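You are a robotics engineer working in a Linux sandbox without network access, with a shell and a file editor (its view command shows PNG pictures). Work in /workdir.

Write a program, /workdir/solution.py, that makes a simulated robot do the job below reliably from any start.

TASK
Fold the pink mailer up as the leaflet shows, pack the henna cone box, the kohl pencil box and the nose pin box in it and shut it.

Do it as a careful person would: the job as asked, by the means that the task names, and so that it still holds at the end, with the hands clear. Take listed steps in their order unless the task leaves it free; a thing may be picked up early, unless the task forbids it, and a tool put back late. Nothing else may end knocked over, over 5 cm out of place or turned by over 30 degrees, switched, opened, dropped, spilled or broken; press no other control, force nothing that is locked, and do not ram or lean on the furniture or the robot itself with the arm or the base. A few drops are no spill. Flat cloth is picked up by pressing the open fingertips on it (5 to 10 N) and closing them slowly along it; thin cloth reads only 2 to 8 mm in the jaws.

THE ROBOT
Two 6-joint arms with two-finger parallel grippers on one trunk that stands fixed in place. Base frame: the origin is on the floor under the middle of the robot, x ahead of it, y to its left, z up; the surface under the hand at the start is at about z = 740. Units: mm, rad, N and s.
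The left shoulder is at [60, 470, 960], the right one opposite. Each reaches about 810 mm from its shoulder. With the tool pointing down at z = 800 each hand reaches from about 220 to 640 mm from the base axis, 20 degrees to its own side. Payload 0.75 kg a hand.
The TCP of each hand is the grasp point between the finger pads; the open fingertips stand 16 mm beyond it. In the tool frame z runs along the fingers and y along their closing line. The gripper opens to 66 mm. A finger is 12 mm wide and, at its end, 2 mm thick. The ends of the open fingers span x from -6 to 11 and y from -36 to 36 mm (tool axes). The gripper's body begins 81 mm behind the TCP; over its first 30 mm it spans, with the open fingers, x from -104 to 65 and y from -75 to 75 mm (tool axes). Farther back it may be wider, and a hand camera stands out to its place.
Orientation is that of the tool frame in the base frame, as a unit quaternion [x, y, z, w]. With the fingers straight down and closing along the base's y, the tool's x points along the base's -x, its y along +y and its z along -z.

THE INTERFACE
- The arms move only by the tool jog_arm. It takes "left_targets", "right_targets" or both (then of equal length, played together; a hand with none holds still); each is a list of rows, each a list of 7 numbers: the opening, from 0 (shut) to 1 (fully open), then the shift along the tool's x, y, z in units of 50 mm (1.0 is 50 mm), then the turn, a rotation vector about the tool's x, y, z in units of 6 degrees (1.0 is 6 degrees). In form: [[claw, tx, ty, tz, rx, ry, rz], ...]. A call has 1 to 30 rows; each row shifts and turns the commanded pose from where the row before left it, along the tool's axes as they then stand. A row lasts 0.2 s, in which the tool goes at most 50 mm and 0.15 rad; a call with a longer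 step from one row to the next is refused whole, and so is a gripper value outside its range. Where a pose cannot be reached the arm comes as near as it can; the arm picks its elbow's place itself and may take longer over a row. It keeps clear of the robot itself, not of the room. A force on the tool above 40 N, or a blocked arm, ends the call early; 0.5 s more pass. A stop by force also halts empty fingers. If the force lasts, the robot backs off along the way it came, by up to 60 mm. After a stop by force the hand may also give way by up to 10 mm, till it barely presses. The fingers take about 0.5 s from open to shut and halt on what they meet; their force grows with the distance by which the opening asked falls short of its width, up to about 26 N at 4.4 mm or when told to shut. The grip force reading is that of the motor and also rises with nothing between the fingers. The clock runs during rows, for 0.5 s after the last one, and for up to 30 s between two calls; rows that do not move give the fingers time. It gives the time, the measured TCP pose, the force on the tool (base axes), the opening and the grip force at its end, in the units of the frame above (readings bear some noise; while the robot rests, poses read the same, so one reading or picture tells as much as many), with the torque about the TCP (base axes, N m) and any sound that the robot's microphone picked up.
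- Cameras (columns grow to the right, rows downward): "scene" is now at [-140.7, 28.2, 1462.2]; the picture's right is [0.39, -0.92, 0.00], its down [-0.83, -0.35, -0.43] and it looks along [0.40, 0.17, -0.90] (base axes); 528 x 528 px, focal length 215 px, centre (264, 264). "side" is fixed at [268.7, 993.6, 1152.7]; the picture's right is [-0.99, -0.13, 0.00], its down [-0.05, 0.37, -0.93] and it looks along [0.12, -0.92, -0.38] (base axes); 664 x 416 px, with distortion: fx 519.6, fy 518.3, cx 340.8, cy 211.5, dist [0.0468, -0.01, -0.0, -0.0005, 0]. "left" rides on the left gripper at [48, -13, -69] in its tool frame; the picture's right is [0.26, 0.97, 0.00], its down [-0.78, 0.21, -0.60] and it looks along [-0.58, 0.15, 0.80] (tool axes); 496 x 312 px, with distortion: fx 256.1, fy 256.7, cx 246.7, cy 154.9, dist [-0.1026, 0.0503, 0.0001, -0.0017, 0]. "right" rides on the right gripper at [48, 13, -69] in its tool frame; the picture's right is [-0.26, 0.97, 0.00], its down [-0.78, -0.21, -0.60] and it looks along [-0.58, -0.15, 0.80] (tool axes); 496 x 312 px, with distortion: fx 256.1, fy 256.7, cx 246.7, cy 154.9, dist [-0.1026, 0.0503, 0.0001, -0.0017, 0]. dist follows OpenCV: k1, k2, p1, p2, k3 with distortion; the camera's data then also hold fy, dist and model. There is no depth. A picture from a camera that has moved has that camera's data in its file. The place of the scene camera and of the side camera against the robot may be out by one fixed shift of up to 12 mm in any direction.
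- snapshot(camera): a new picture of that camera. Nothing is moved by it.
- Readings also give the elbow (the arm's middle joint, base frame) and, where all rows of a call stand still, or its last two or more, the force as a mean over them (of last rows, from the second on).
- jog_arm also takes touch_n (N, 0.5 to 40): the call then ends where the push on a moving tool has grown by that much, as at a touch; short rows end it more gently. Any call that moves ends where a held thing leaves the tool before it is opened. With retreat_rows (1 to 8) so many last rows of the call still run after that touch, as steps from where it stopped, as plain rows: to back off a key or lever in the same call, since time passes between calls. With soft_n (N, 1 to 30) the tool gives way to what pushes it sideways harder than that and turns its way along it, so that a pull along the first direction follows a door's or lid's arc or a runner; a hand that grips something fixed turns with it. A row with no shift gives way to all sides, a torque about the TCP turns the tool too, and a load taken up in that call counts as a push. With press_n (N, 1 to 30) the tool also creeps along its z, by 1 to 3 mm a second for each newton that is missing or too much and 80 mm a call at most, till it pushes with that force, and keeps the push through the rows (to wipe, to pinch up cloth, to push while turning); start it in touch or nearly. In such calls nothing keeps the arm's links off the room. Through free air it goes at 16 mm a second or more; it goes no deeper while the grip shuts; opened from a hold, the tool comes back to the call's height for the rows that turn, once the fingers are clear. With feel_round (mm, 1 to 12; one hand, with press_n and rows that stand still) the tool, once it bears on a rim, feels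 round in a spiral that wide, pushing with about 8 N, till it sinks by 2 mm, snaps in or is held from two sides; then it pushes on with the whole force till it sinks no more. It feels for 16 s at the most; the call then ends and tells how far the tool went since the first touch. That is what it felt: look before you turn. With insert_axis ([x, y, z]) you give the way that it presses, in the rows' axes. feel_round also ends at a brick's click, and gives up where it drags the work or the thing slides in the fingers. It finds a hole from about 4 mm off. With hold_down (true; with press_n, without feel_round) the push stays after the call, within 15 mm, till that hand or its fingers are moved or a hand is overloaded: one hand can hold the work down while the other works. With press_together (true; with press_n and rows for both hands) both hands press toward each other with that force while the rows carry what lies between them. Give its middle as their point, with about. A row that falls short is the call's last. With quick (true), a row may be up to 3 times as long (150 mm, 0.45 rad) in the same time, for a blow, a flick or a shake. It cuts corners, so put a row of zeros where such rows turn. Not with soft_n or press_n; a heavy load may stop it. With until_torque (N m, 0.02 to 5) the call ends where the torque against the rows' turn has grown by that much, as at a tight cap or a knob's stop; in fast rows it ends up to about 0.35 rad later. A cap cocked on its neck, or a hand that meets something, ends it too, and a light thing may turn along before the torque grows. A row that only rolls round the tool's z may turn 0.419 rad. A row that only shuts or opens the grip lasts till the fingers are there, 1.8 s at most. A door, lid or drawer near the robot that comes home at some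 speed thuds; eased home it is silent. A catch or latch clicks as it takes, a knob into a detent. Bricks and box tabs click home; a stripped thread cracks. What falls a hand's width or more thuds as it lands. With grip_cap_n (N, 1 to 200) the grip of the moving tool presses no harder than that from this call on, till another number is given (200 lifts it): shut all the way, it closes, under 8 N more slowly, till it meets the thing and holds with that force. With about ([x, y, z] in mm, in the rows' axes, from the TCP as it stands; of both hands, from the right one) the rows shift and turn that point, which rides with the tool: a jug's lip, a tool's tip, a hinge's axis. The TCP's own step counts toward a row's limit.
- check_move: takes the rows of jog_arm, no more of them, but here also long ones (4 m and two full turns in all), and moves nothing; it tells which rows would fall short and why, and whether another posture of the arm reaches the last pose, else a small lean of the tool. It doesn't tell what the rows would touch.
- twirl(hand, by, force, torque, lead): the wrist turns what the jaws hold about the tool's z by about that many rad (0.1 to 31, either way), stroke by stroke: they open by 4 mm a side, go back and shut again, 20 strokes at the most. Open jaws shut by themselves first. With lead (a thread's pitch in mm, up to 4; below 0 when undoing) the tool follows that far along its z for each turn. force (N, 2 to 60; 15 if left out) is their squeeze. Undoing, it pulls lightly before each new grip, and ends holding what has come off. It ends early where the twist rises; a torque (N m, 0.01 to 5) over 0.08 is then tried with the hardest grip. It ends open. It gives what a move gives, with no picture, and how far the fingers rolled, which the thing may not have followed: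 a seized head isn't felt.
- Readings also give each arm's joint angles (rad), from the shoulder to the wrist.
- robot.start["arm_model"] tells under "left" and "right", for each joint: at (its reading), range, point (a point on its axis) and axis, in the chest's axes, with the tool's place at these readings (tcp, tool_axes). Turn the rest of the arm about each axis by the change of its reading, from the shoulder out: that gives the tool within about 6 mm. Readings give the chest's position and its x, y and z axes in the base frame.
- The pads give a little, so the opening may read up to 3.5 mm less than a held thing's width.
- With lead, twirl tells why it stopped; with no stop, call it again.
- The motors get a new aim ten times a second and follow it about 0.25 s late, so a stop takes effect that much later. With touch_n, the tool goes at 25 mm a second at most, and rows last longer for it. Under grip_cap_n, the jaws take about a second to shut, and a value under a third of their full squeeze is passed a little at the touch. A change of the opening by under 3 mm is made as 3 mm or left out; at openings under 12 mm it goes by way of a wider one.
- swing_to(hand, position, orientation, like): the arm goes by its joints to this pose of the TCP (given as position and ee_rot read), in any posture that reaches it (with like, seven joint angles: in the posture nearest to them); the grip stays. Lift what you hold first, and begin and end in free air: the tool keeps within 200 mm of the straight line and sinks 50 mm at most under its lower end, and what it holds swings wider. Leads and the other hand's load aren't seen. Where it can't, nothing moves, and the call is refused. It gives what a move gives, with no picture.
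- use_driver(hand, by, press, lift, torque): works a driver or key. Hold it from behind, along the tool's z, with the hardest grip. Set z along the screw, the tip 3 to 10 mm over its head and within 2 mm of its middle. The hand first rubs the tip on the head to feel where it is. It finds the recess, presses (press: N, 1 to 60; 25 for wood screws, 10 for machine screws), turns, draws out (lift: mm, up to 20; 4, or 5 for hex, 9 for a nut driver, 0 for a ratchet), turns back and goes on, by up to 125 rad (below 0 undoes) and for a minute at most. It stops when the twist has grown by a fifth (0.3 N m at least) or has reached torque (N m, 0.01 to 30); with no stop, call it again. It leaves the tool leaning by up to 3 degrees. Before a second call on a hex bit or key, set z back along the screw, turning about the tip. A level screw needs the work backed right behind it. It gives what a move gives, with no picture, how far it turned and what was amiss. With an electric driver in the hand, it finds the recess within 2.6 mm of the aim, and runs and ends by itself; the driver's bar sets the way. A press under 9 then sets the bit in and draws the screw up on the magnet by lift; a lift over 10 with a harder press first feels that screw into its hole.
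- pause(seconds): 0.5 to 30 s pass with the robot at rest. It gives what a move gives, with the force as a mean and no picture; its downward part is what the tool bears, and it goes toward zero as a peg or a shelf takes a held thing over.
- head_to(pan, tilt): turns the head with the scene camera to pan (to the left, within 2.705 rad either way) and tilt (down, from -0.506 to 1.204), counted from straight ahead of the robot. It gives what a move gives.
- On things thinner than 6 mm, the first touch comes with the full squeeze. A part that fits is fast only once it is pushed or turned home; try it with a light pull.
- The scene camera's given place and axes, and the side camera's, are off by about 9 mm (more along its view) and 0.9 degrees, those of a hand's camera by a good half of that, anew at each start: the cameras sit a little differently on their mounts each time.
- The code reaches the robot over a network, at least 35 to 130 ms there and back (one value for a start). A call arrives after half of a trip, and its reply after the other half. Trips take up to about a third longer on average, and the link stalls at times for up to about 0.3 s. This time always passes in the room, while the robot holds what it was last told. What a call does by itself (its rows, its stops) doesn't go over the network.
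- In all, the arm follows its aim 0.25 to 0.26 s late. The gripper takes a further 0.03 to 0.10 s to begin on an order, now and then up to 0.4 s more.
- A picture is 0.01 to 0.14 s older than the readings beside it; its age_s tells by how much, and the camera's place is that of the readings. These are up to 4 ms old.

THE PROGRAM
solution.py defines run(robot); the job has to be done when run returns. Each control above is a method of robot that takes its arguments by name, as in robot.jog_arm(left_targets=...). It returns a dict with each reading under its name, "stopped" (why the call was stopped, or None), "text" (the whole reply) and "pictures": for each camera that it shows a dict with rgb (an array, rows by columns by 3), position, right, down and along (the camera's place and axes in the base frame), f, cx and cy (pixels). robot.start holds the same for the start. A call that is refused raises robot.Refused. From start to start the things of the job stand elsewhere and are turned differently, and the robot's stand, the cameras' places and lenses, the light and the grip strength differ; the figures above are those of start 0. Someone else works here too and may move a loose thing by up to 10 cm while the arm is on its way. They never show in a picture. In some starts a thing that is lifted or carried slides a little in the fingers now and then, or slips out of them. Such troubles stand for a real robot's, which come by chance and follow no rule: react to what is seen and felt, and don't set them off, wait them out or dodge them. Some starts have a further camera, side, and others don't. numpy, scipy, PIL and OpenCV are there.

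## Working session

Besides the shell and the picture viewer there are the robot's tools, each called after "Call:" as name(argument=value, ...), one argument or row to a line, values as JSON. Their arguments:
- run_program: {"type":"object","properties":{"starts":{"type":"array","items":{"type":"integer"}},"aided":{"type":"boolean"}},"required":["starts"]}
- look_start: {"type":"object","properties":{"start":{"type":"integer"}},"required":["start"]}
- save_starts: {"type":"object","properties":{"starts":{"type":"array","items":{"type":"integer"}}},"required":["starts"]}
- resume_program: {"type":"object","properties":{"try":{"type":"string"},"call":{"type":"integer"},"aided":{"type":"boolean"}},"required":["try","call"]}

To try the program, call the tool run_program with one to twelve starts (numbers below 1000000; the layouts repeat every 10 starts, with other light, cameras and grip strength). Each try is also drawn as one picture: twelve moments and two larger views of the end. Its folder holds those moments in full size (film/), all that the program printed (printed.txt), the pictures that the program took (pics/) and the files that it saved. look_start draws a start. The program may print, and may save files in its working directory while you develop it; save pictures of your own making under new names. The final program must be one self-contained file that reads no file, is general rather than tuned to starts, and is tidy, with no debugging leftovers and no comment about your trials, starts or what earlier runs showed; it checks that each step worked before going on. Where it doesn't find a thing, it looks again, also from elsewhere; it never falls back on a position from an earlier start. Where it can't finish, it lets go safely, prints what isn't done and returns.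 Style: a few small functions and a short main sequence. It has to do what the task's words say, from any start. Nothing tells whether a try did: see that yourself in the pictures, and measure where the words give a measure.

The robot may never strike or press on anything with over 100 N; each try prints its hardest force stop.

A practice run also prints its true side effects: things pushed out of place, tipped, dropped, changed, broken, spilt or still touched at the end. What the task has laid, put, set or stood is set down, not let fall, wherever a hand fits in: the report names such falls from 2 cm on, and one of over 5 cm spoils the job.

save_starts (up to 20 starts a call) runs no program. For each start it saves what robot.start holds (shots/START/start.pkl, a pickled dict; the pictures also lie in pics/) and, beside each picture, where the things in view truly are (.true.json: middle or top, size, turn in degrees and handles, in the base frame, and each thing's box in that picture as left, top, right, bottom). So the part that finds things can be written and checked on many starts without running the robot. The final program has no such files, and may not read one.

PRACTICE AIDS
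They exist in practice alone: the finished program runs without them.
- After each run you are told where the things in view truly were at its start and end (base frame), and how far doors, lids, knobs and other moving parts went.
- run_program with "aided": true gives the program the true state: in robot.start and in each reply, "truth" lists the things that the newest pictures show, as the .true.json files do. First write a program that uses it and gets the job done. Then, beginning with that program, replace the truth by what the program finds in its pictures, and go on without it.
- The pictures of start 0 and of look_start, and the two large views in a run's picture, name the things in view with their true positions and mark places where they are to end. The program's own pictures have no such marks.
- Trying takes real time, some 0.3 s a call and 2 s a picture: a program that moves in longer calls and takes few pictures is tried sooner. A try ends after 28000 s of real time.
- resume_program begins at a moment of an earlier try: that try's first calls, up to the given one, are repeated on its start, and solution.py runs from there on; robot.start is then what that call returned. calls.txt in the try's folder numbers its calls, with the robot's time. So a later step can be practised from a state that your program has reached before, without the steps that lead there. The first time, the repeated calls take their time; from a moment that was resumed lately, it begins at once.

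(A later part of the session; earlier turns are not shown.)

Call:
resume_program(
  try="007_start16",
  call=55,
  aided=true,
)

```text
start 16: the program ran to its end; ended at 302 s after 58 calls; force stops 0; side effects: eid box is still touched; picture: runs/010_start16/film.png
truly, at the start (base frame, mm): pink mailer middle [330.0, 42.0, 741.0], turned -94.0 degrees; henna cone box middle [614.0, 385.0, 749.0], turned -178.0 degrees; pink mailer inside top [334.0, 42.0, 743.0], turned -94.0 degrees; kohl pencil box middle [559.0, -178.0, 748.0], turned -93.0 degrees; nose pin box middle [668.0, -114.0, 749.0], turned 90.0 degrees; pink mailer left outer wall middle [339.0, 172.0, 741.0], turned to -0.0 degrees (shut 90.0, open 0.0); pink mailer left wall top middle [341.0, 207.0, 741.0], turned to 0.0 degrees (shut 90.0, open 0.0); pink mailer left front ear middle [252.0, 168.0, 741.0], turned to -0.0 degrees (shut 90.0, open 0.0); pink mailer left inner wall middle [343.0, 241.0, 741.0], turned to 0.0 degrees (shut 90.0, open 0.0); pink mailer left back ear middle [424.0, 157.0, 741.0], turned to 0.0 degrees (shut 90.0, open 0.0); pink mailer front wall middle [243.0, 48.0, 741.0], turned to -0.0 degrees (shut 90.0, open 0.0); pink mailer right outer wall middle [322.0, -87.0, 741.0], turned to -0.0 degrees (shut 90.0, open 0.0); pink mailer right front ear middle [236.0, -72.0, 741.0], turned to -0.0 degrees (shut 90.0, open 0.0); pink mailer right wall top middle [320.0, -122.0, 741.0], turned to 0.0 degrees (shut 90.0, open 0.0); pink mailer right inner wall middle [317.0, -156.0, 741.0], turned to 0.0 degrees (shut 90.0, open 0.0); pink mailer back wall middle [418.0, 37.0, 741.0], turned to -0.0 degrees (shut 90.0, open 0.0)
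truly, at the end (base frame, mm): pink mailer middle [334.0, 30.0, 741.0], turned -96.0 degrees; henna cone box middle [614.0, 385.0, 749.0], turned -178.0 degrees; pink mailer inside top [338.0, 29.0, 743.0], turned -96.0 degrees; kohl pencil box middle [559.0, -178.0, 748.0], turned -93.0 degrees; nose pin box middle [668.0, -114.0, 749.0], turned 90.0 degrees; pink mailer left back ear middle [433.0, 139.0, 748.0], turned to 14.1 degrees (shut 90.0, open 0.0); pink mailer back wall middle [422.0, 21.0, 741.0], turned to -0.0 degrees (shut 90.0, open 0.0); pink mailer front wall middle [247.0, 39.0, 742.0], turned to 0.0 degrees (shut 90.0, open 0.0); pink mailer left outer wall middle [348.0, 159.0, 741.0], turned to -0.0 degrees (shut 90.0, open 0.0); pink mailer left lid wing middle [520.0, 121.0, 742.0], turned to 0.0 degrees (shut 90.0, open 0.0); pink mailer left wall top middle [351.0, 194.0, 741.0], turned to -0.0 degrees (shut 90.0, open 0.0); pink mailer right outer wall middle [321.0, -100.0, 742.0], turned to 0.0 degrees (shut 90.0, open 0.0); pink mailer left inner wall middle [355.0, 228.0, 742.0], turned to 0.2 degrees (shut 90.0, open 0.0); pink mailer right back ear middle [408.0, -99.0, 742.0], turned to 0.0 degrees (shut 90.0, open 0.0); pink mailer right front ear middle [236.0, -81.0, 742.0], turned to 0.0 degrees (shut 90.0, open 0.0); pink mailer right wall top middle [317.0, -134.0, 742.0], turned to -0.0 degrees (shut 90.0, open 0.0)
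truly, parts that move: pink mailer left outer wall turns from 90 (shut) to 0 (open) degrees: -0 at the start, -0 to -0 on the way, -0 at the end; pink mailer left wall top turns from 90 (shut) to 0 (open) degrees: 0 at the start, 0 to 8.9 on the way, -0 at the end; pink mailer left front ear turns from 90 (shut) to 0 (open) degrees: -0 at the start, -0 to -0 on the way, 0 at the end; pink mailer left inner wall turns from 90 (shut) to 0 (open) degrees: 0 at the start, 0 to 9.7 on the way, 0.2 at the end; pink mailer left back ear turns from 90 (shut) to 0 (open) degrees: 0 at the start, 0 to 44.9 on the way, 14.1 at the end; pink mailer front wall turns from 90 (shut) to 0 (open) degrees: -0 at the start, -0 to -0 on the way, 0 at the end; pink mailer right outer wall turns from 90 (shut) to 0 (open) degrees: -0 at the start, -0 to -0 on the way, 0 at the end; pink mailer right front ear turns from 90 (shut) to 0 (open) degrees: -0 at the start, -0 to -0 on the way, 0 at the end
tilt 45 [ 86.6 144.2   2.7] [-4.1  6.9  2.5]
[ 82.3 128.2  35.9] [ 0.1 -0.3 -4. ] B=0.0 LBe=0.0
rel B=-0.0 LBe=0.0
60 [ 86.3 125.1  40.2] [-0.7  4.8  1.5] B=-0.0 LBe=44.9 -> B=-0.0 LBe=10.3 LBe=10.3
90 [83.4 97.4 46.8] [-3.9  2.4  1.8] B=-0.0 LBe=14.0 -> B=-0.0 LBe=14.0 LBe=14.0
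110 [85.4 84.3 44.3] [-3.9  2.4  1.8] B=-0.0 LBe=14.0 -> B=-0.0 LBe=14.0 LBe=14.0
130 [85.1 71.6 37.7] [-3.8  2.6  1.3] B=-0.0 LBe=14.0 -> B=-0.0 LBe=14.0 LBe=14.0
150 [85.2 60.9 25.7] [-3.1  3.   2.2] B=-0.0 LBe=14.0 -> B=-0.0 LBe=14.0 LBe=14.0
175 [86.7 55.4 10. ] [-2.7  2.7  3.1] B=-0.0 LBe=14.0 -> B=-0.0 LBe=14.0 LBe=14.0
LBe=14.0
LBe=14.0
held long B=-0.0 LBe=14.1
```

```bash
cd /workdir && ls && cat core.py
```

```text
__pycache__
ba.pkl
ba.py
cal1.py
core.py
dev.py
fing.py
fing2.py
fing3.py
lib0.py
montage.py
pics
runs
shots
show.py
solution.py
start0
t1.py
t2.py
t3.py
v
import itertools

import cv2
import numpy as np
from scipy.ndimage import map_coordinates
from scipy.optimize import least_squares
from scipy.spatial.transform import Rotation

TABLE = 740.0
CARD = 3.0
JAW = 66.0
TIP = np.array([3.7, 0.0, 16.0])        # middle of the fingertips in the tool frame
SIDE = {'left': 1, 'right': -1}


class Failed(Exception):
    """A step could not be done."""


# ---------------------------------------------------------------- geometry

def unit(a):
    return np.asarray(a, float) / np.linalg.norm(a)


def spin(vector):
    return cv2.Rodrigues(np.asarray(vector, float))[0]


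def turn(axis, degrees):
    return spin(unit(axis) * np.radians(degrees))


def rotvec(R):
    return Rotation.from_matrix(R).as_rotvec()


def frame(R=np.eye(3), p=(0, 0, 0)):
    T = np.eye(4)
    T[:3, :3], T[:3, 3] = R, p
    return T


def flat(x, y, yaw, z=TABLE):
    return frame(turn((0, 0, 1), yaw), (x, y, z))


def carry(T, points):
    return np.asarray(points, float) @ T[:3, :3].T + T[:3, 3]


def nudge(T, x):
    """T shifted by x[:3] and turned by x[3:] (mm at an arm of 200 mm)."""
    return frame(spin(x[3:6] / 200) @ T[:3, :3], T[:3, 3] + x[:3])


def squared(columns):
    U, _, V = np.linalg.svd(np.array(columns, float).T)
    return U @ V


def between(A, B, t):
    R = spin(rotvec(B[:3, :3] @ A[:3, :3].T) * t) @ A[:3, :3]
    return frame(R, A[:3, 3] * (1 - t) + B[:3, 3] * t)


def apart(A, B):
    return np.linalg.norm(A[:3, 3] - B[:3, 3]), np.linalg.norm(rotvec(A[:3, :3] @ B[:3, :3].T))


# ---------------------------------------------------------------- arms

class Arm:
    """One arm: its kinematics, its measured faults and the state of its command."""
    JOINTS = [0, 1, 3, 4, 5, 6]
    FRICTION = np.array([2.8, 19.5, 8.0, 1.5, 3.5, 2.5]) / 1000

    def __init__(self, name, start):
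        model, chest = start['arm_model'][name], np.array([0, 0, 960.0])
        self.name, self.side = name, SIDE[name]
        self.zero = np.array(model['at'])[self.JOINTS]
        self.range = np.array(model['range'])[self.JOINTS]
        self.pivots = np.array(model['point'])[self.JOINTS] + chest
        self.axes = np.array([unit(a) for a in np.array(model['axis'])[self.JOINTS]])
        self.rest = frame(squared(model['tool_axes']), model['tcp'] + chest)
        self.offset = np.zeros(6)           # true joint angles less their readings
        self.mount = None                   # the camera in the tool frame
        self.command = self.zero.copy()     # joint angles last commanded
        self.goal = self.zero.copy()        # joint readings last aimed at
        self.sense = np.zeros(6)            # way in which each joint last moved
        self.sag = np.array([0, -0.007, 0.002, 0, 0, 0])
        self.opening = JAW
        self.read(start)

    def read(self, reply):
        self.q = np.array(reply[self.name + '_joint angles'])[self.JOINTS]
        self.gap = reply[self.name + '_finger_gap']
        self.force = np.array(reply[self.name + '_wrist_force'])

    def forward(self, q):
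        """Tool frame and Jacobian at these joint angles."""
        R, t, axes, pivots = np.eye(3), np.zeros(3), [], []
        for axis, pivot, angle in zip(self.axes, self.pivots, q - self.zero):
            axes.append(R @ axis)
            pivots.append(R @ pivot + t)
            R = R @ spin(axis * angle)
            t = pivots[-1] - R @ pivot
        T = frame(R, t) @ self.rest
        return T, np.vstack([np.cross(axes, T[:3, 3] - pivots).T, 200 * np.transpose(axes)])

    def tool(self, q):
        return self.forward(q + self.offset)[0]

    def tip(self, q=None):
        """True frame of the fingertips."""
        return self.tool(self.q if q is None else q) @ frame(p=TIP)

    def solve(self, tip, q, anew=False):
        """Joint readings near q that bring the fingertips to this frame, or None.

        With anew, the wrist may take another posture than the one that q leads to."""
        want, q = tip @ frame(p=-TIP), q + self.offset
        for _ in range(80):
            T, J = self.forward(q)
            miss = np.r_[want[:3, 3] - T[:3, 3], 200 * rotvec(want[:3, :3] @ T[:3, :3].T)]
            if np.linalg.norm(miss) < 0.02:
                break
            step = np.linalg.solve(J.T @ J + 9 * np.eye(6), J.T @ miss)
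            q = q + step * min(1, 0.3 / np.abs(step).max())
        else:
            return None
        if anew:
            if q[4] < 0:
                q = q * [1, 1, 1, 1, -1, 1] + [0, 0, 0, np.pi, 0, np.pi]
            q = (q + np.pi) % (2 * np.pi) - np.pi
        q = q - self.offset
        low = self.range[:, 0] + [0.05, 0.05, 0.25, 0.05, 0.05, 0.05]
        return q if np.all((q > low) & (q < self.range[:, 1] - 0.05)) else None

    def swing(self, tip):
        """Joint readings, one set a row, that lead to this frame by an even turn of all joints."""
        end = self.solve(tip, self.goal, anew=True)
        if end is None:
            raise Failed(f'the {self.name} hand cannot reach {tip[:3, 3].round()}')
        count = int(np.max(np.abs(end - self.goal) / [0.06, 0.06, 0.07, 0.1, 0.1, 0.12])) + 1
        return [self.goal + (end - self.goal) * k / count for k in range(1, count + 1)]

    def plan(self, way, pace):
        """Joint readings, one set a row, along a list of fingertip frames."""
        here, q, steps = self.tip(self.goal), self.goal, []
        for there in way:
            length, angle = apart(here, there)
            count = int(np.ceil(max(length / pace, angle / min(0.1, pace / 150), 1e-6)))
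            for t in np.arange(1, count + 1) / count:
                q = self.solve(between(here, there, t), q)
                if q is None:
                    raise Failed(f'the {self.name} hand cannot reach {there[:3, 3].round()}')
                steps.append(q)
            here = there
        return steps

    def rows(self, q):
        """Rows that bring the joints to q, with their friction and sag allowed for."""
        moved = np.abs(q - self.goal) > 3e-4
        self.sense = np.where(moved, np.sign(q - self.goal), self.sense)
        self.goal = np.where(moved, q, self.goal)
        before = self.forward(self.command)[0]
        self.command = self.goal + self.sag + self.sense * self.FRICTION
        after = self.forward(self.command)[0]
        length, angle = apart(before, after)
        count = int(max(length / 48, angle / 0.14)) + 1
        rows = []
        for k in range(count):
            step = np.linalg.inv(between(before, after, k / count)) @ between(before, after, (k + 1) / count)
            rows.append([self.opening / JAW, *step[:3, 3] / 50, *rotvec(step[:3, :3]) / np.radians(6)])
        return np.array(rows).tolist()

    def learn(self):
        """In free air, take what the joints lack of their goal as sag."""
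        self.sag = self.sag + (self.goal - self.q) * np.array([0.7, 0.9, 0.7, 0.5, 0.5, 0.5])

    def lose_command(self):
        """After a stop, the command lies where the arm has got to."""
        self.command, self.goal, self.sense = self.q.copy(), self.q.copy(), np.zeros(6)


class Rig:
    """The robot with its two arms."""

    def __init__(self, robot):
        self.robot = robot
        self.left, self.right = self.arms = [Arm(name, robot.start) for name in SIDE]
        self.heard = ''

    def play(self, rows, **options):
        count = max(len(r) for r in rows.values())
        for arm in rows:
            rows[arm] = rows[arm] + [[arm.opening / JAW] + [0] * 6] * (count - len(rows[arm]))
        for k in range(0, count, 30):
            reply = self.robot.jog_arm(**{arm.name + '_targets': r[k:k + 30] for arm, r in rows.items()}, **options)
            for arm in self.arms:
                arm.read(reply)
            self.reply = reply
            short = [arm for arm in rows if f'{arm.name} hand out of reach' in reply['text']]
            if reply['stopped'] or short:
                for arm in rows:
                    arm.lose_command()
                raise Failed(f"a move was cut short: {reply['stopped'] or [l for l in reply['text'].splitlines() if 'reach' in l]}")

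    def move(self, ways, pace=30, free=True, exact=False):
        """Take each arm through its fingertip frames, by pace mm a row."""
        plans = {arm: arm.plan(way, pace) for arm, way in ways.items()}
        self.play({arm: [row for q in plan for row in arm.rows(q)] for arm, plan in plans.items()})
        for _ in range(4 if exact else 1):
            if free:
                for arm in ways:
                    arm.learn()
            off = [arm for arm in ways if apart(arm.tip(), ways[arm][-1])[0] > 0.8]
            if not exact or not off:
                break
            self.play({arm: arm.rows(arm.goal) for arm in ways})

    def swing(self, tips):
        """Take each arm to its frame through free air, by its joints."""
        self.play({arm: [row for q in arm.swing(tip) for row in arm.rows(q)] for arm, tip in tips.items()})
        for arm in tips:
            arm.learn()

    def grip(self, openings, rows=4, **options):
        for arm, opening in openings.items():
            arm.opening = opening
        self.play({arm: [[arm.opening / JAW] + [0] * 6] * rows for arm in openings}, **options)

    def look(self, camera):
        return Picture(self.robot.snapshot(camera=camera)['pictures'][camera])


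def hand(p, point=(0, 0, -1), camera=(-1, 0, 0)):
    """Fingertip frame at p, pointing that way, with the camera towards that side."""
    z = unit(point)
    y = unit(np.cross(z, camera))
    return frame(np.array([np.cross(y, z), y, z]).T, p)


# ---------------------------------------------------------------- pictures

class Picture:
    def __init__(self, data):
        self.data = data
        self.rgb = data['rgb'].astype(np.float32)
        self.place = frame(squared([data['right'], data['down'], data['along']]), data['position'])
        self.light = self.rgb.mean(2)
        self.pink = self.rgb @ np.float32([1, -1.6, 0.6]) / (self.rgb.sum(2) + 30)

    def pixels(self, camera, points):
        """Where points show in the picture, for a camera in that frame; NaN out of view."""
        seen = (np.asarray(points, float) - camera[:3, 3]) @ camera[:3, :3]
        xy = seen[..., :2] / np.maximum(seen[..., 2:], 1e-3)
        xy[np.linalg.norm(xy, axis=-1) > 2.2] = np.nan
        x, y, d = xy[..., 0], xy[..., 1], self.data
        k1, k2, p1, p2, k3 = d.get('dist', np.zeros(5))
        r2 = x * x + y * y
        s = 1 + r2 * (k1 + r2 * (k2 + r2 * k3))
        return np.stack([d['f'] * (x * s + 2 * p1 * x * y + p2 * (r2 + 2 * x * x)) + d['cx'],
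                         d.get('fy', d['f']) * (y * s + p1 * (r2 + 2 * y * y) + 2 * p2 * x * y) + d['cy']], -1)

    def normals(self, camera, points, along, outward):
        """Pixels of edge points, and the picture's directions across the edges, outwards."""
        at = self.pixels(camera, points)
        tangent = self.pixels(camera, points + 0.5 * along) - at
        normal = tangent[:, ::-1] * [1, -1] / (np.linalg.norm(tangent, axis=1, keepdims=True) + 1e-9)
        return at, normal * np.sign(((self.pixels(camera, points + outward) - at) * normal).sum(1))[:, None]


def sample(image, pixels):
    at = np.nan_to_num(pixels, nan=-9) - 0.5
    return map_coordinates(image, [at[..., 1], at[..., 0]], order=1, cval=np.nan)


def steps_across(image, at, normal, reach, width, valid=None):
    """Place and size of the largest fall of the image along each normal."""
    t = np.arange(-reach - width, reach + width + 0.01, 0.5)
    line, k = at[:, None] + t[:, None] * normal[:, None], int(4 * width)
    values = sample(image, line)
    if valid is not None:
        values[~(sample(valid, line) > 0.5)] = np.nan
    fall = np.nan_to_num(values[:, :-k] - values[:, k:])
    best, size = fall.argmax(1), fall.max(1)
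    weight = np.clip(fall - 0.6 * size[:, None], 0, None) * (np.abs(np.arange(fall.shape[1]) - best[:, None]) <= k)
    shift = (weight * t[k // 2:-k // 2]).sum(1) / (weight.sum(1) + 1e-9)
    return at + shift[:, None] * normal, np.where((best > 0) & (best < fall.shape[1] - 1), size, 0)


def finger_edges(gap):
    """Points, directions and outward sides of the fingers' outline, in the tool frame."""
    edges = []
    for s in (1, -1):
        for d in np.linspace(3, 38, 12):
            far, near = np.array([-0.358, s * 0.098, -1]), np.array([0.208, s * 0.416, -1])
            edges.append([(-0.88, s * gap / 2, 16) + d * far, far, (-3, 0, 0)])
            edges.append([(8.71, s * (gap / 2 + 2.71), 16) + d * near, near, (0, 3 * s, 0)])
        edges += [[(x, s * gap / 2, 16), (1, 0, 0), (0, 0, 3)] for x in np.linspace(1, 6.7, 6)]
    return np.array(edges, float).transpose(1, 0, 2)


def find_mount(pictures, nominal, gap):
    """The camera's frame on the hand, from the outline of the open fingers."""
    picture, edges = pictures[0], finger_edges(gap)
    dark = -np.max([p.light for p in pictures], axis=0)
    soft = cv2.GaussianBlur(np.clip(dark, -110, -60), (0, 0), 2)
    shifts = np.array(list(itertools.product(np.arange(-15, 15.1, 1.5), repeat=3)))
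    at, normal = picture.pixels(nominal, edges[0] - shifts[:, None]), picture.normals(nominal, *edges)[1]
    score = np.nansum(sample(soft, at - 4 * normal) - sample(soft, at + 4 * normal), axis=1)
    x = np.r_[shifts[score.argmax()], 0, 0, 0]
    for reach in (8, 4, 2, 2):
        at, normal = picture.normals(nudge(nominal, x), *edges)
        found, size = steps_across(dark, at, normal, reach, 1.5)
        x = least_squares(lambda x: np.r_[
            ((picture.pixels(nudge(nominal, x), edges[0]) - found) * normal).sum(1)[size > 30] / 0.3,
            x[:3] / 5, x[3:] / 1.2], x, loss='soft_l1').x
    return nudge(nominal, x)


# ---------------------------------------------------------------- the flat blank

HALF_OUTLINE = np.array([
    (285, 0), (285, 67.6), (278.9, 75.3), (269.7, 81.9), (229, 82.3), (229, 87.5), (222, 88), (203.7, 140.6),
    (170.6, 140.8), (164.6, 138.6), (143.3, 123.3), (128.2, 106.9), (123.1, 91.7), (117.7, 94.8), (116, 122.5),
    (101.9, 147.7), (60, 147.7), (58.1, 146), (58.1, 161), (54.1, 163), (51, 230), (40, 230), (38, 232.5),
    (21, 232.5), (19, 230), (-19, 230), (-21, 232.5), (-38, 232.5), (-40, 230), (-51, 230), (-54.1, 163),
    (-58.1, 161), (-58.1, 146), (-60, 147.7), (-101.9, 147.7), (-116, 122.5), (-117.7, 94.8), (-119.6, 94),
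    (-119.6, 10), (-110, 5)])
OUTLINE = np.r_[HALF_OUTLINE, HALF_OUTLINE[:0:-1] * [1, -1]]


def outline_edges(polygon, spacing=5):
    edges = []
    for a, b in zip(polygon, np.roll(polygon, -1, 0)):
        count, d = int(np.linalg.norm(b - a) / spacing), unit(b - a)
        if count > 1 and min(abs(a[1]), abs(b[1])) < 232:
            edges += [[(*(a + (b - a) * k / count), CARD), (*d, 0), (d[1], -d[0], 0)] for k in range(1, count)]
    return np.array(edges).transpose(1, 0, 2)


def plan_view(picture, camera, image, z, step=4):
    """The image as seen from above on the level z, and the place of each of its cells."""
    x, y = np.meshgrid(np.arange(100, 800, step), np.arange(-620, 680, step), indexing='ij')
    places = np.stack([x, y, np.full(x.shape, z)], -1).astype(float)
    return sample(image, picture.pixels(camera, places)), places


def spot_blank(picture):
    """Rough frame of the flat blank in a picture of the scene camera."""
    red, green, blue = picture.rgb.transpose(2, 0, 1)
    bare = np.nanmedian(plan_view(picture, picture.place, np.where(picture.light > 120, picture.pink, np.nan), TABLE)[0])
    pink = (picture.pink > bare + 0.03) & (blue > 0.5 * red) & (green > 0.45 * red) & (picture.light > 80)
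    evidence = np.where(pink, 1, np.where(picture.light > 110, -1, 0)).astype(np.float32)
    view, places = plan_view(picture, picture.place, evidence, TABLE + CARD)
    view, best = np.nan_to_num(view), (0, None)
    for yaw in range(-180, 180, 3):
        shape = np.zeros((161, 161), np.float32)
        corners = OUTLINE @ turn((0, 0, 1), yaw)[:2, :2].T / 4 + 80
        cv2.fillPoly(shape, [np.round(corners[:, ::-1]).astype(np.int32)], 1)
        score = cv2.filter2D(view, -1, shape, borderType=cv2.BORDER_CONSTANT) / shape.sum()
        if score.max() > best[0]:
            best = score.max(), flat(*places.reshape(-1, 3)[score.argmax(), :2], yaw)
    return best[1] if best[0] > 0.45 else None


def blank_edges(picture, camera, reach):
    """Points of the blank's outline, their pixels and normals, for a camera in the blank's frame."""
    points, along, outward = outline_edges(OUTLINE)
    points[((camera[:3, 3] - points) * outward).sum(1) > 0, 2] = CARD / 2
    at, normal = picture.normals(camera, points, along, outward)
    lit = cv2.blur(picture.rgb.max(2), (5, 5)) > 0.4 * np.percentile(picture.rgb.max(2), 80)
    found, size = steps_across(picture.pink, at, normal, reach, 2, lit.astype(np.float32))
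    good = size > 0.04
    return points[good], found[good], normal[good]


def misses(picture, camera, points, found, normal):
    return np.nan_to_num(((picture.pixels(camera, points) - found) * normal).sum(1))


def fit_view(picture, camera):
    """Edges of the blank in a hand's picture, starting from a rough camera frame."""
    best = None
    for first in (36, 24, 14):
        fitted = camera
        for reach in (first, 14, 8, 5, 3):
            edges = blank_edges(picture, fitted, reach)
            x = least_squares(lambda x: np.r_[misses(picture, nudge(fitted, x), *edges), 0.05 * x],
                              np.zeros(6), loss='cauchy', f_scale=reach / 5, max_nfev=15).x
            fitted = nudge(fitted, x)
        close = np.abs(misses(picture, fitted, *edges)) < 0.7
        if best is None or close.sum() > len(best[0]):
            best = [e[close] for e in edges]
    return best


def calibrate(views, blank):
    """Fit the blank's frame and the joint offsets of both arms to (arm, joints, picture) views."""
    edges = [fit_view(picture, np.linalg.inv(blank) @ arm.tool(q) @ arm.mount) for arm, q, picture in views]
    arms = list(dict.fromkeys(view[0] for view in views))

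    def placed(x):
        return nudge(blank, np.r_[x[:2], 0, 0, 0, x[2]])

    def residuals(x):
        own, out = dict(zip(arms, x[3:].reshape(-1, 12))), [x[:3] / 20]
        for (arm, q, picture), seen in zip(views, edges):
            tool = arm.forward(q + own[arm][:6] / 200)[0]
            camera = np.linalg.inv(placed(x)) @ tool @ nudge(arm.mount, own[arm][6:])
            out.append(misses(picture, camera, *seen) / 3)
        return np.concatenate(out + [own[arm] / [3, 3, 3, 8, 8, 8, 0.4, 0.4, 0.4, 1, 1, 1] for arm in arms])

    fit = least_squares(residuals, np.zeros(3 + 12 * len(arms)), loss='soft_l1', f_scale=0.5, max_nfev=30)
    for arm, own in zip(arms, fit.x[3:].reshape(-1, 12)):
        arm.offset, arm.mount = own[:6] / 200, nudge(arm.mount, own[6:])
    print('calib', [len(e[0]) for e in edges], np.median(np.abs(fit.fun)) * 3, fit.x.round(1))
    return placed(fit.x)


def park(rig, arm):
    return hand((330, arm.side * 330, 980), camera=(-1, 0, 0))


def reachable(arm, tip):
    """The frame, drawn in towards the shoulder as far as is needed."""
    inward = unit([60 - tip[0, 3], 470 * arm.side - tip[1, 3], 0])
    for shift in range(0, 300, 15):
        moved = frame(tip[:3, :3], tip[:3, 3] + shift * inward)
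        if arm.solve(moved, arm.goal, anew=True) is not None:
            return moved
    raise Failed('no view of the mailer is within reach')


def survey(rig):
    """Find the flat blank, and calibrate both arms and their cameras on it."""
    rig.swing({arm: park(rig, arm) for arm in rig.arms})
    rig.robot.head_to(pan=0.0, tilt=1.0)
    blank = spot_blank(rig.look('scene'))
    if blank is None:
        raise Failed('the mailer is not to be seen')
    views = []
    for arm in rig.arms:
        s, own = arm.side, []
        for p, point, camera in (((70, 90 * s, 210), (-0.3, -0.2 * s, -1), (-1, 0, 0)),
                                 ((-20, 170 * s, 130), (0, -1.0 * s, -1), (-1, 0, 0)),
                                 ((30, 130 * s, 110), (0.4, -0.8 * s, -1), (0, 0, 1)),
                                 ((20, 120 * s, 110), (0, 0, -1), (-0.3, s, 0)),
                                 ((0, 100 * s, 140), (0.4, 0, -1), (-1, 0, 0))):
            tip = hand(carry(blank, p), point, camera)
            rig.swing({arm: reachable(arm, tip)})
            picture = rig.look(arm.name)
            own.append((arm, arm.q, picture))
        mounts = [np.linalg.inv(arm.tool(q)) @ picture.place for _, q, picture in own]
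        nominal = frame(squared(np.mean(mounts, 0)[:3, :3].T), np.mean(mounts, 0)[:3, 3])
        arm.mount = find_mount([view[2] for view in own], nominal, JAW)
        views += own
        rig.swing({arm: park(rig, arm)})
    return calibrate(views, blank)
```

```bash
cd /workdir && cat dev.py && cat solution.py && cat show.py montage.py && ls runs
```

```text
from core import *
import pickle
np.set_printoptions(precision=1,suppress=True,linewidth=200)
SHORT={'left':'L','right':'R','front':'F','back':'B','ear':'e','wall':'','outer':'o','inner':'i','top':'t','lid':'lid','wing':'w','tuck':'','flap':'flap'}
N=[0]
def state(rig,tag='',cams=('side',),show=True):
    T={};N[0]+=1
    for c in cams:
        r=rig.robot.snapshot(camera=c)
        for t in r.get('truth',[]): T[t['name']]=t
        cv2.imwrite(f's{N[0]:03d}_{tag}_{c}.jpg',r['pictures'][c]['rgb'][:,:,::-1])
    A={''.join(SHORT[w] for w in n.split()[2:]):round(t['now']) for n,t in T.items() if 'now' in t and n.startswith('pink')}
    m=T.get('pink mailer',{})
    if show: print(N[0],tag,m.get('centre'),m.get('yaw'),m.get('tilt'),{k:v for k,v in sorted(A.items()) if v},'zero:',','.join(k for k,v in sorted(A.items()) if not v))
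    return A,T
def where(rig,B,arm): return carry(np.linalg.inv(B),arm.tip()[:3,3])
def save(rig,**k):
    pickle.dump(({a.name:{n:v for n,v in a.__dict__.items()} for a in rig.arms},k),open('state.pkl','wb'))
def load(robot,path):
    rig=Rig.__new__(Rig);rig.robot=robot;rig.heard='';A,k=pickle.load(open(path,'rb'));rig.arms=[]
    for n in SIDE:
        a=Arm.__new__(Arm);a.__dict__.update(A[n]);rig.arms.append(a)
    rig.left,rig.right=rig.arms
    return rig,k
def at(B,p,point=(0,0,-1),camera=(-1,0,0),finger=0,gap=JAW):
    T=B@hand(p,point,camera)
    return T@frame(p=(0,-finger*gap/2,0))
def ftip(B,arm,finger=0): return carry(np.linalg.inv(B)@arm.tip(),(0,finger*arm.gap/2,0))
def ang(rig,names,cam='side'):
    r=rig.robot.snapshot(camera=cam)
    A={''.join(SHORT[w] for w in t['name'].split()[2:]):t['now'] for t in r.get('truth',[]) if 'now' in t and t['name'].startswith('pink')}
    return ' '.join(f'{n}={A.get(n)}' for n in names.split())
def tilt(deg,az):
    """pointing direction: deg from vertical towards azimuth az (deg from +u)"""
    return (np.sin(np.radians(deg))*np.cos(np.radians(az)),np.sin(np.radians(deg))*np.sin(np.radians(az)),-np.cos(np.radians(deg)))
import sys; sys.path.insert(0,'/workdir')
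from dev import *
def run(robot):
    rig,k=load(robot,'/workdir/runs/007_start16/state.pkl');L,R=rig.arms;B0=k['B']
    B=B0@frame(p=(3,-11,0));t=45
    rig.move({L:[at(B,(0,250,30),tilt(60,-90),finger=1)]},pace=5,free=False)
    sc=lambda v,w:at(B,(82,v,w),tilt(t,-90),finger=1)
    arc=lambda a,r,off=0:sc(94.9+r*np.cos(np.radians(a))+off*np.sin(np.radians(a)),3+r*np.sin(np.radians(a))-off*np.cos(np.radians(a)))
    rig.move({L:[sc(160,30),sc(160,10)]},exact=True);rig.move({L:[sc(160,-1)]},pace=5,free=False)
    rig.move({L:[sc(140,0)]},pace=3,free=False);print('tilt',t,ftip(B,L,1),L.force)
    rig.move({L:[arc(a,45) for a in range(0,46,3)]},pace=2,free=False)
    p=ftip(B,L,1);print(p,L.force,ang(rig,'B LBe'))
    rig.move({L:[arc(45,70),sc(165,10)]},pace=10,free=False);print('rel',ang(rig,'B LBe'))
    rig.move({L:[sc(160,3),sc(135,3)]},pace=5,free=False)
    last=10
    for top in (60,90,110,130,150,175):
        rig.move({L:[arc(a,42,2) for a in [*range(last,top,10),top]]},pace=6,free=False)
        print(top,ftip(B,L,1),L.force,ang(rig,'B LBe'),end=' -> ')
        last=int(top*0.3)
        rig.move({L:[arc(a,42,2) for a in [*range(top,last,-10),last]]},pace=10,free=False);print(ang(rig,'B LBe'),end=' ');robot.pause(seconds=10);print(ang(rig,'LBe'))
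    robot.pause(seconds=30);print(ang(rig,'LBe'));robot.pause(seconds=30);print(ang(rig,'LBe'))
    rig.move({L:[arc(a,42,2) for a in [*range(last,top,10),top]]},pace=6,free=False);robot.pause(seconds=20)
    rig.move({L:[arc(a,42,2) for a in [*range(top,last,-10),last]]},pace=10,free=False);print('held long',ang(rig,'B LBe'))
    save(rig,B=B)
import sys,glob
from montage import montage
d=sorted(glob.glob('runs/*'))[-1] if len(sys.argv)<2 or sys.argv[1]=='-' else glob.glob(f'runs/{sys.argv[1]}*')[0]
pat=sys.argv[2] if len(sys.argv)>2 else 's*'
f=sorted(glob.glob(f'{d}/{pat}.jpg'))
cols=int(sys.argv[3]) if len(sys.argv)>3 else 3
montage(f,'v/a.png',cols,float(sys.argv[4]) if len(sys.argv)>4 else 0.8);print(d,len(f))
import sys,cv2,numpy as np
def montage(files,out,cols,scale=1.0,labels=None):
    ims=[cv2.imread(f) if isinstance(f,str) else f for f in files]
    ims=[cv2.resize(i,None,fx=scale,fy=scale,interpolation=cv2.INTER_CUBIC if scale>1 else cv2.INTER_AREA) for i in ims]
    h=max(i.shape[0] for i in ims); w=max(i.shape[1] for i in ims)
    rows=(len(ims)+cols-1)//cols
    M=np.zeros((rows*h,cols*w,3),np.uint8)
    for k,i in enumerate(ims):
        r,c=divmod(k,cols); M[r*h:r*h+i.shape[0],c*w:c*w+i.shape[1]]=i
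        lab=labels[k] if labels else (files[k].split('/')[-1] if isinstance(files[k],str) else str(k))
        cv2.putText(M,lab,(c*w+3,r*h+14),0,0.45,(0,0,0),3);cv2.putText(M,lab,(c*w+3,r*h+14),0,0.45,(0,255,255),1)
    cv2.imwrite(out,M)
if __name__=='__main__':
    montage(sys.argv[4:],sys.argv[1],int(sys.argv[2]),float(sys.argv[3]))
002_start0
003_start0
004_start16
004_start3
005_start16
006_start16
007_start16
008_start16
009_start16
010_start16
```

```bash
cd /workdir && ls start0/pics shots/16 shots/16/pics runs/010_start16 runs/010_start16/film && cat shots/16/pics/000_scene.true.json | head -c 6000
```

```text
runs/010_start16:
calls.txt
film
film.png
pics
printed.txt
solution.py
state.pkl

runs/010_start16/film:
00_82s.png
01_88s.png
02_99s.png
03_120s.png
04_136s.png
05_154s.png
06_172s.png
07_191s.png
08_211s.png
09_272s.png
10_299s.png
11_302s.png

shots/16:
pics
start.pkl

shots/16/pics:
000_left.json
000_left.png
000_left.true.json
000_right.json
000_right.png
000_right.true.json
000_scene.json
000_scene.png
000_scene.true.json
000_side.json
000_side.png
000_side.true.json

start0/pics:
000_left.json
000_left.png
000_right.json
000_right.png
000_scene.json
000_scene.png
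000_side.json
000_side.png
{"time_s": 0.0, "things": [{"name": "pink mailer", "centre": [330.0, 42.0, 741.0], "size": [196.0, 113.0, 3.0], "yaw": -94.0, "tilt": 0, "foot_top_z": [740.0, 743.0], "box": [246, 265, 312, 306]}, {"name": "henna cone box", "centre": [614.0, 385.0, 749.0], "size": [125.0, 40.0, 18.0], "yaw": -178.0, "tilt": 0, "foot_top_z": [740.0, 758.0], "box": [196, 204, 212, 226]}, {"name": "pink mailer inside", "top": [334.0, 42.0, 743.0], "size": [152.0, 86.0], "yaw": -94.0}, {"name": "kohl pencil box", "centre": [559.0, -178.0, 748.0], "size": [130.0, 28.0, 16.0], "yaw": -93.0, "tilt": 0, "foot_top_z": [740.0, 756.0], "box": [329, 234, 366, 247]}, {"name": "nose pin box", "centre": [668.0, -114.0, 749.0], "size": [55.0, 45.0, 18.0], "yaw": 90.0, "tilt": 0, "foot_top_z": [740.0, 758.0], "box": [324, 212, 338, 224]}, {"name": "pink mailer left outer wall", "centre": [339.0, 172.0, 741.0], "moves": "turns", "axis": [1.0, -0.06, 0.0], "pivot": [337.0, 141.0, 741.0], "now": -0.0, "shut_open": [90.0, 0.0], "box": [227, 262, 255, 293]}, {"name": "pink mailer left wall top", "centre": [341.0, 207.0, 741.0], "moves": "turns", "axis": [1.0, -0.06, 0.0], "pivot": [341.0, 203.0, 741.0], "now": 0.0, "shut_open": [90.0, 0.0], "box": [226, 263, 237, 289]}, {"name": "pink mailer left front ear", "centre": [252.0, 168.0, 741.0], "handles": [[257.0, 187.0, 741.0]], "moves": "turns", "axis": [1.0, -0.06, 0.0], "pivot": [248.0, 143.0, 741.0], "now": -0.0, "shut_open": [90.0, 0.0], "box": [228, 291, 247, 309]}, {"name": "pink mailer left inner wall", "centre": [343.0, 241.0, 741.0], "handles": [[345.0, 264.0, 741.0]], "moves": "turns", "axis": [1.0, -0.06, 0.0], "pivot": [341.0, 210.0, 741.0], "now": 0.0, "shut_open": [90.0, 0.0], "box": [209, 260, 236, 288]}, {"name": "pink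 mailer left back ear", "centre": [424.0, 157.0, 741.0], "handles": [[422.0, 176.0, 741.0]], "moves": "turns", "axis": [1.0, -0.06, 0.0], "pivot": [425.0, 131.0, 741.0], "now": 0.0, "shut_open": [90.0, 0.0], "box": [242, 251, 260, 265]}, {"name": "pink mailer front wall", "centre": [243.0, 48.0, 741.0], "moves": "turns", "axis": [0.06, 1.0, 0.0], "pivot": [274.0, 46.0, 741.0], "now": -0.0, "shut_open": [90.0, 0.0], "box": [243, 293, 306, 319]}, {"name": "pink mailer right outer wall", "centre": [322.0, -87.0, 741.0], "moves": "turns", "axis": [-1.0, 0.06, 0.0], "pivot": [324.0, -56.0, 741.0], "now": -0.0, "shut_open": [90.0, 0.0], "box": [307, 276, 331, 311]}, {"name": "pink mailer right front ear", "centre": [236.0, -72.0, 741.0], "handles": [[239.0, -91.0, 741.0]], "moves": "turns", "axis": [-1.0, 0.06, 0.0], "pivot": [236.0, -47.0, 741.0], "now": -0.0, "shut_open": [90.0, 0.0], "box": [304, 306, 323, 322]}, {"name": "pink mailer right wall top", "centre": [320.0, -122.0, 741.0], "moves": "turns", "axis": [-1.0, 0.06, 0.0], "pivot": [320.0, -119.0, 741.0], "now": 0.0, "shut_open": [90.0, 0.0], "box": [328, 281, 333, 310]}, {"name": "pink mailer right inner wall", "centre": [317.0, -156.0, 741.0], "handles": [[316.0, -180.0, 741.0]], "moves": "turns", "axis": [-1.0, 0.06, 0.0], "pivot": [319.0, -125.0, 741.0], "now": 0.0, "shut_open": [90.0, 0.0], "box": [330, 281, 352, 313]}, {"name": "pink mailer back wall", "centre": [418.0, 37.0, 741.0], "moves": "turns", "axis": [-0.06, -1.0, 0.0], "pivot": [387.0, 39.0, 741.0], "now": -0.0, "shut_open": [90.0, 0.0], "box": [256, 252, 313, 276]}]}
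```

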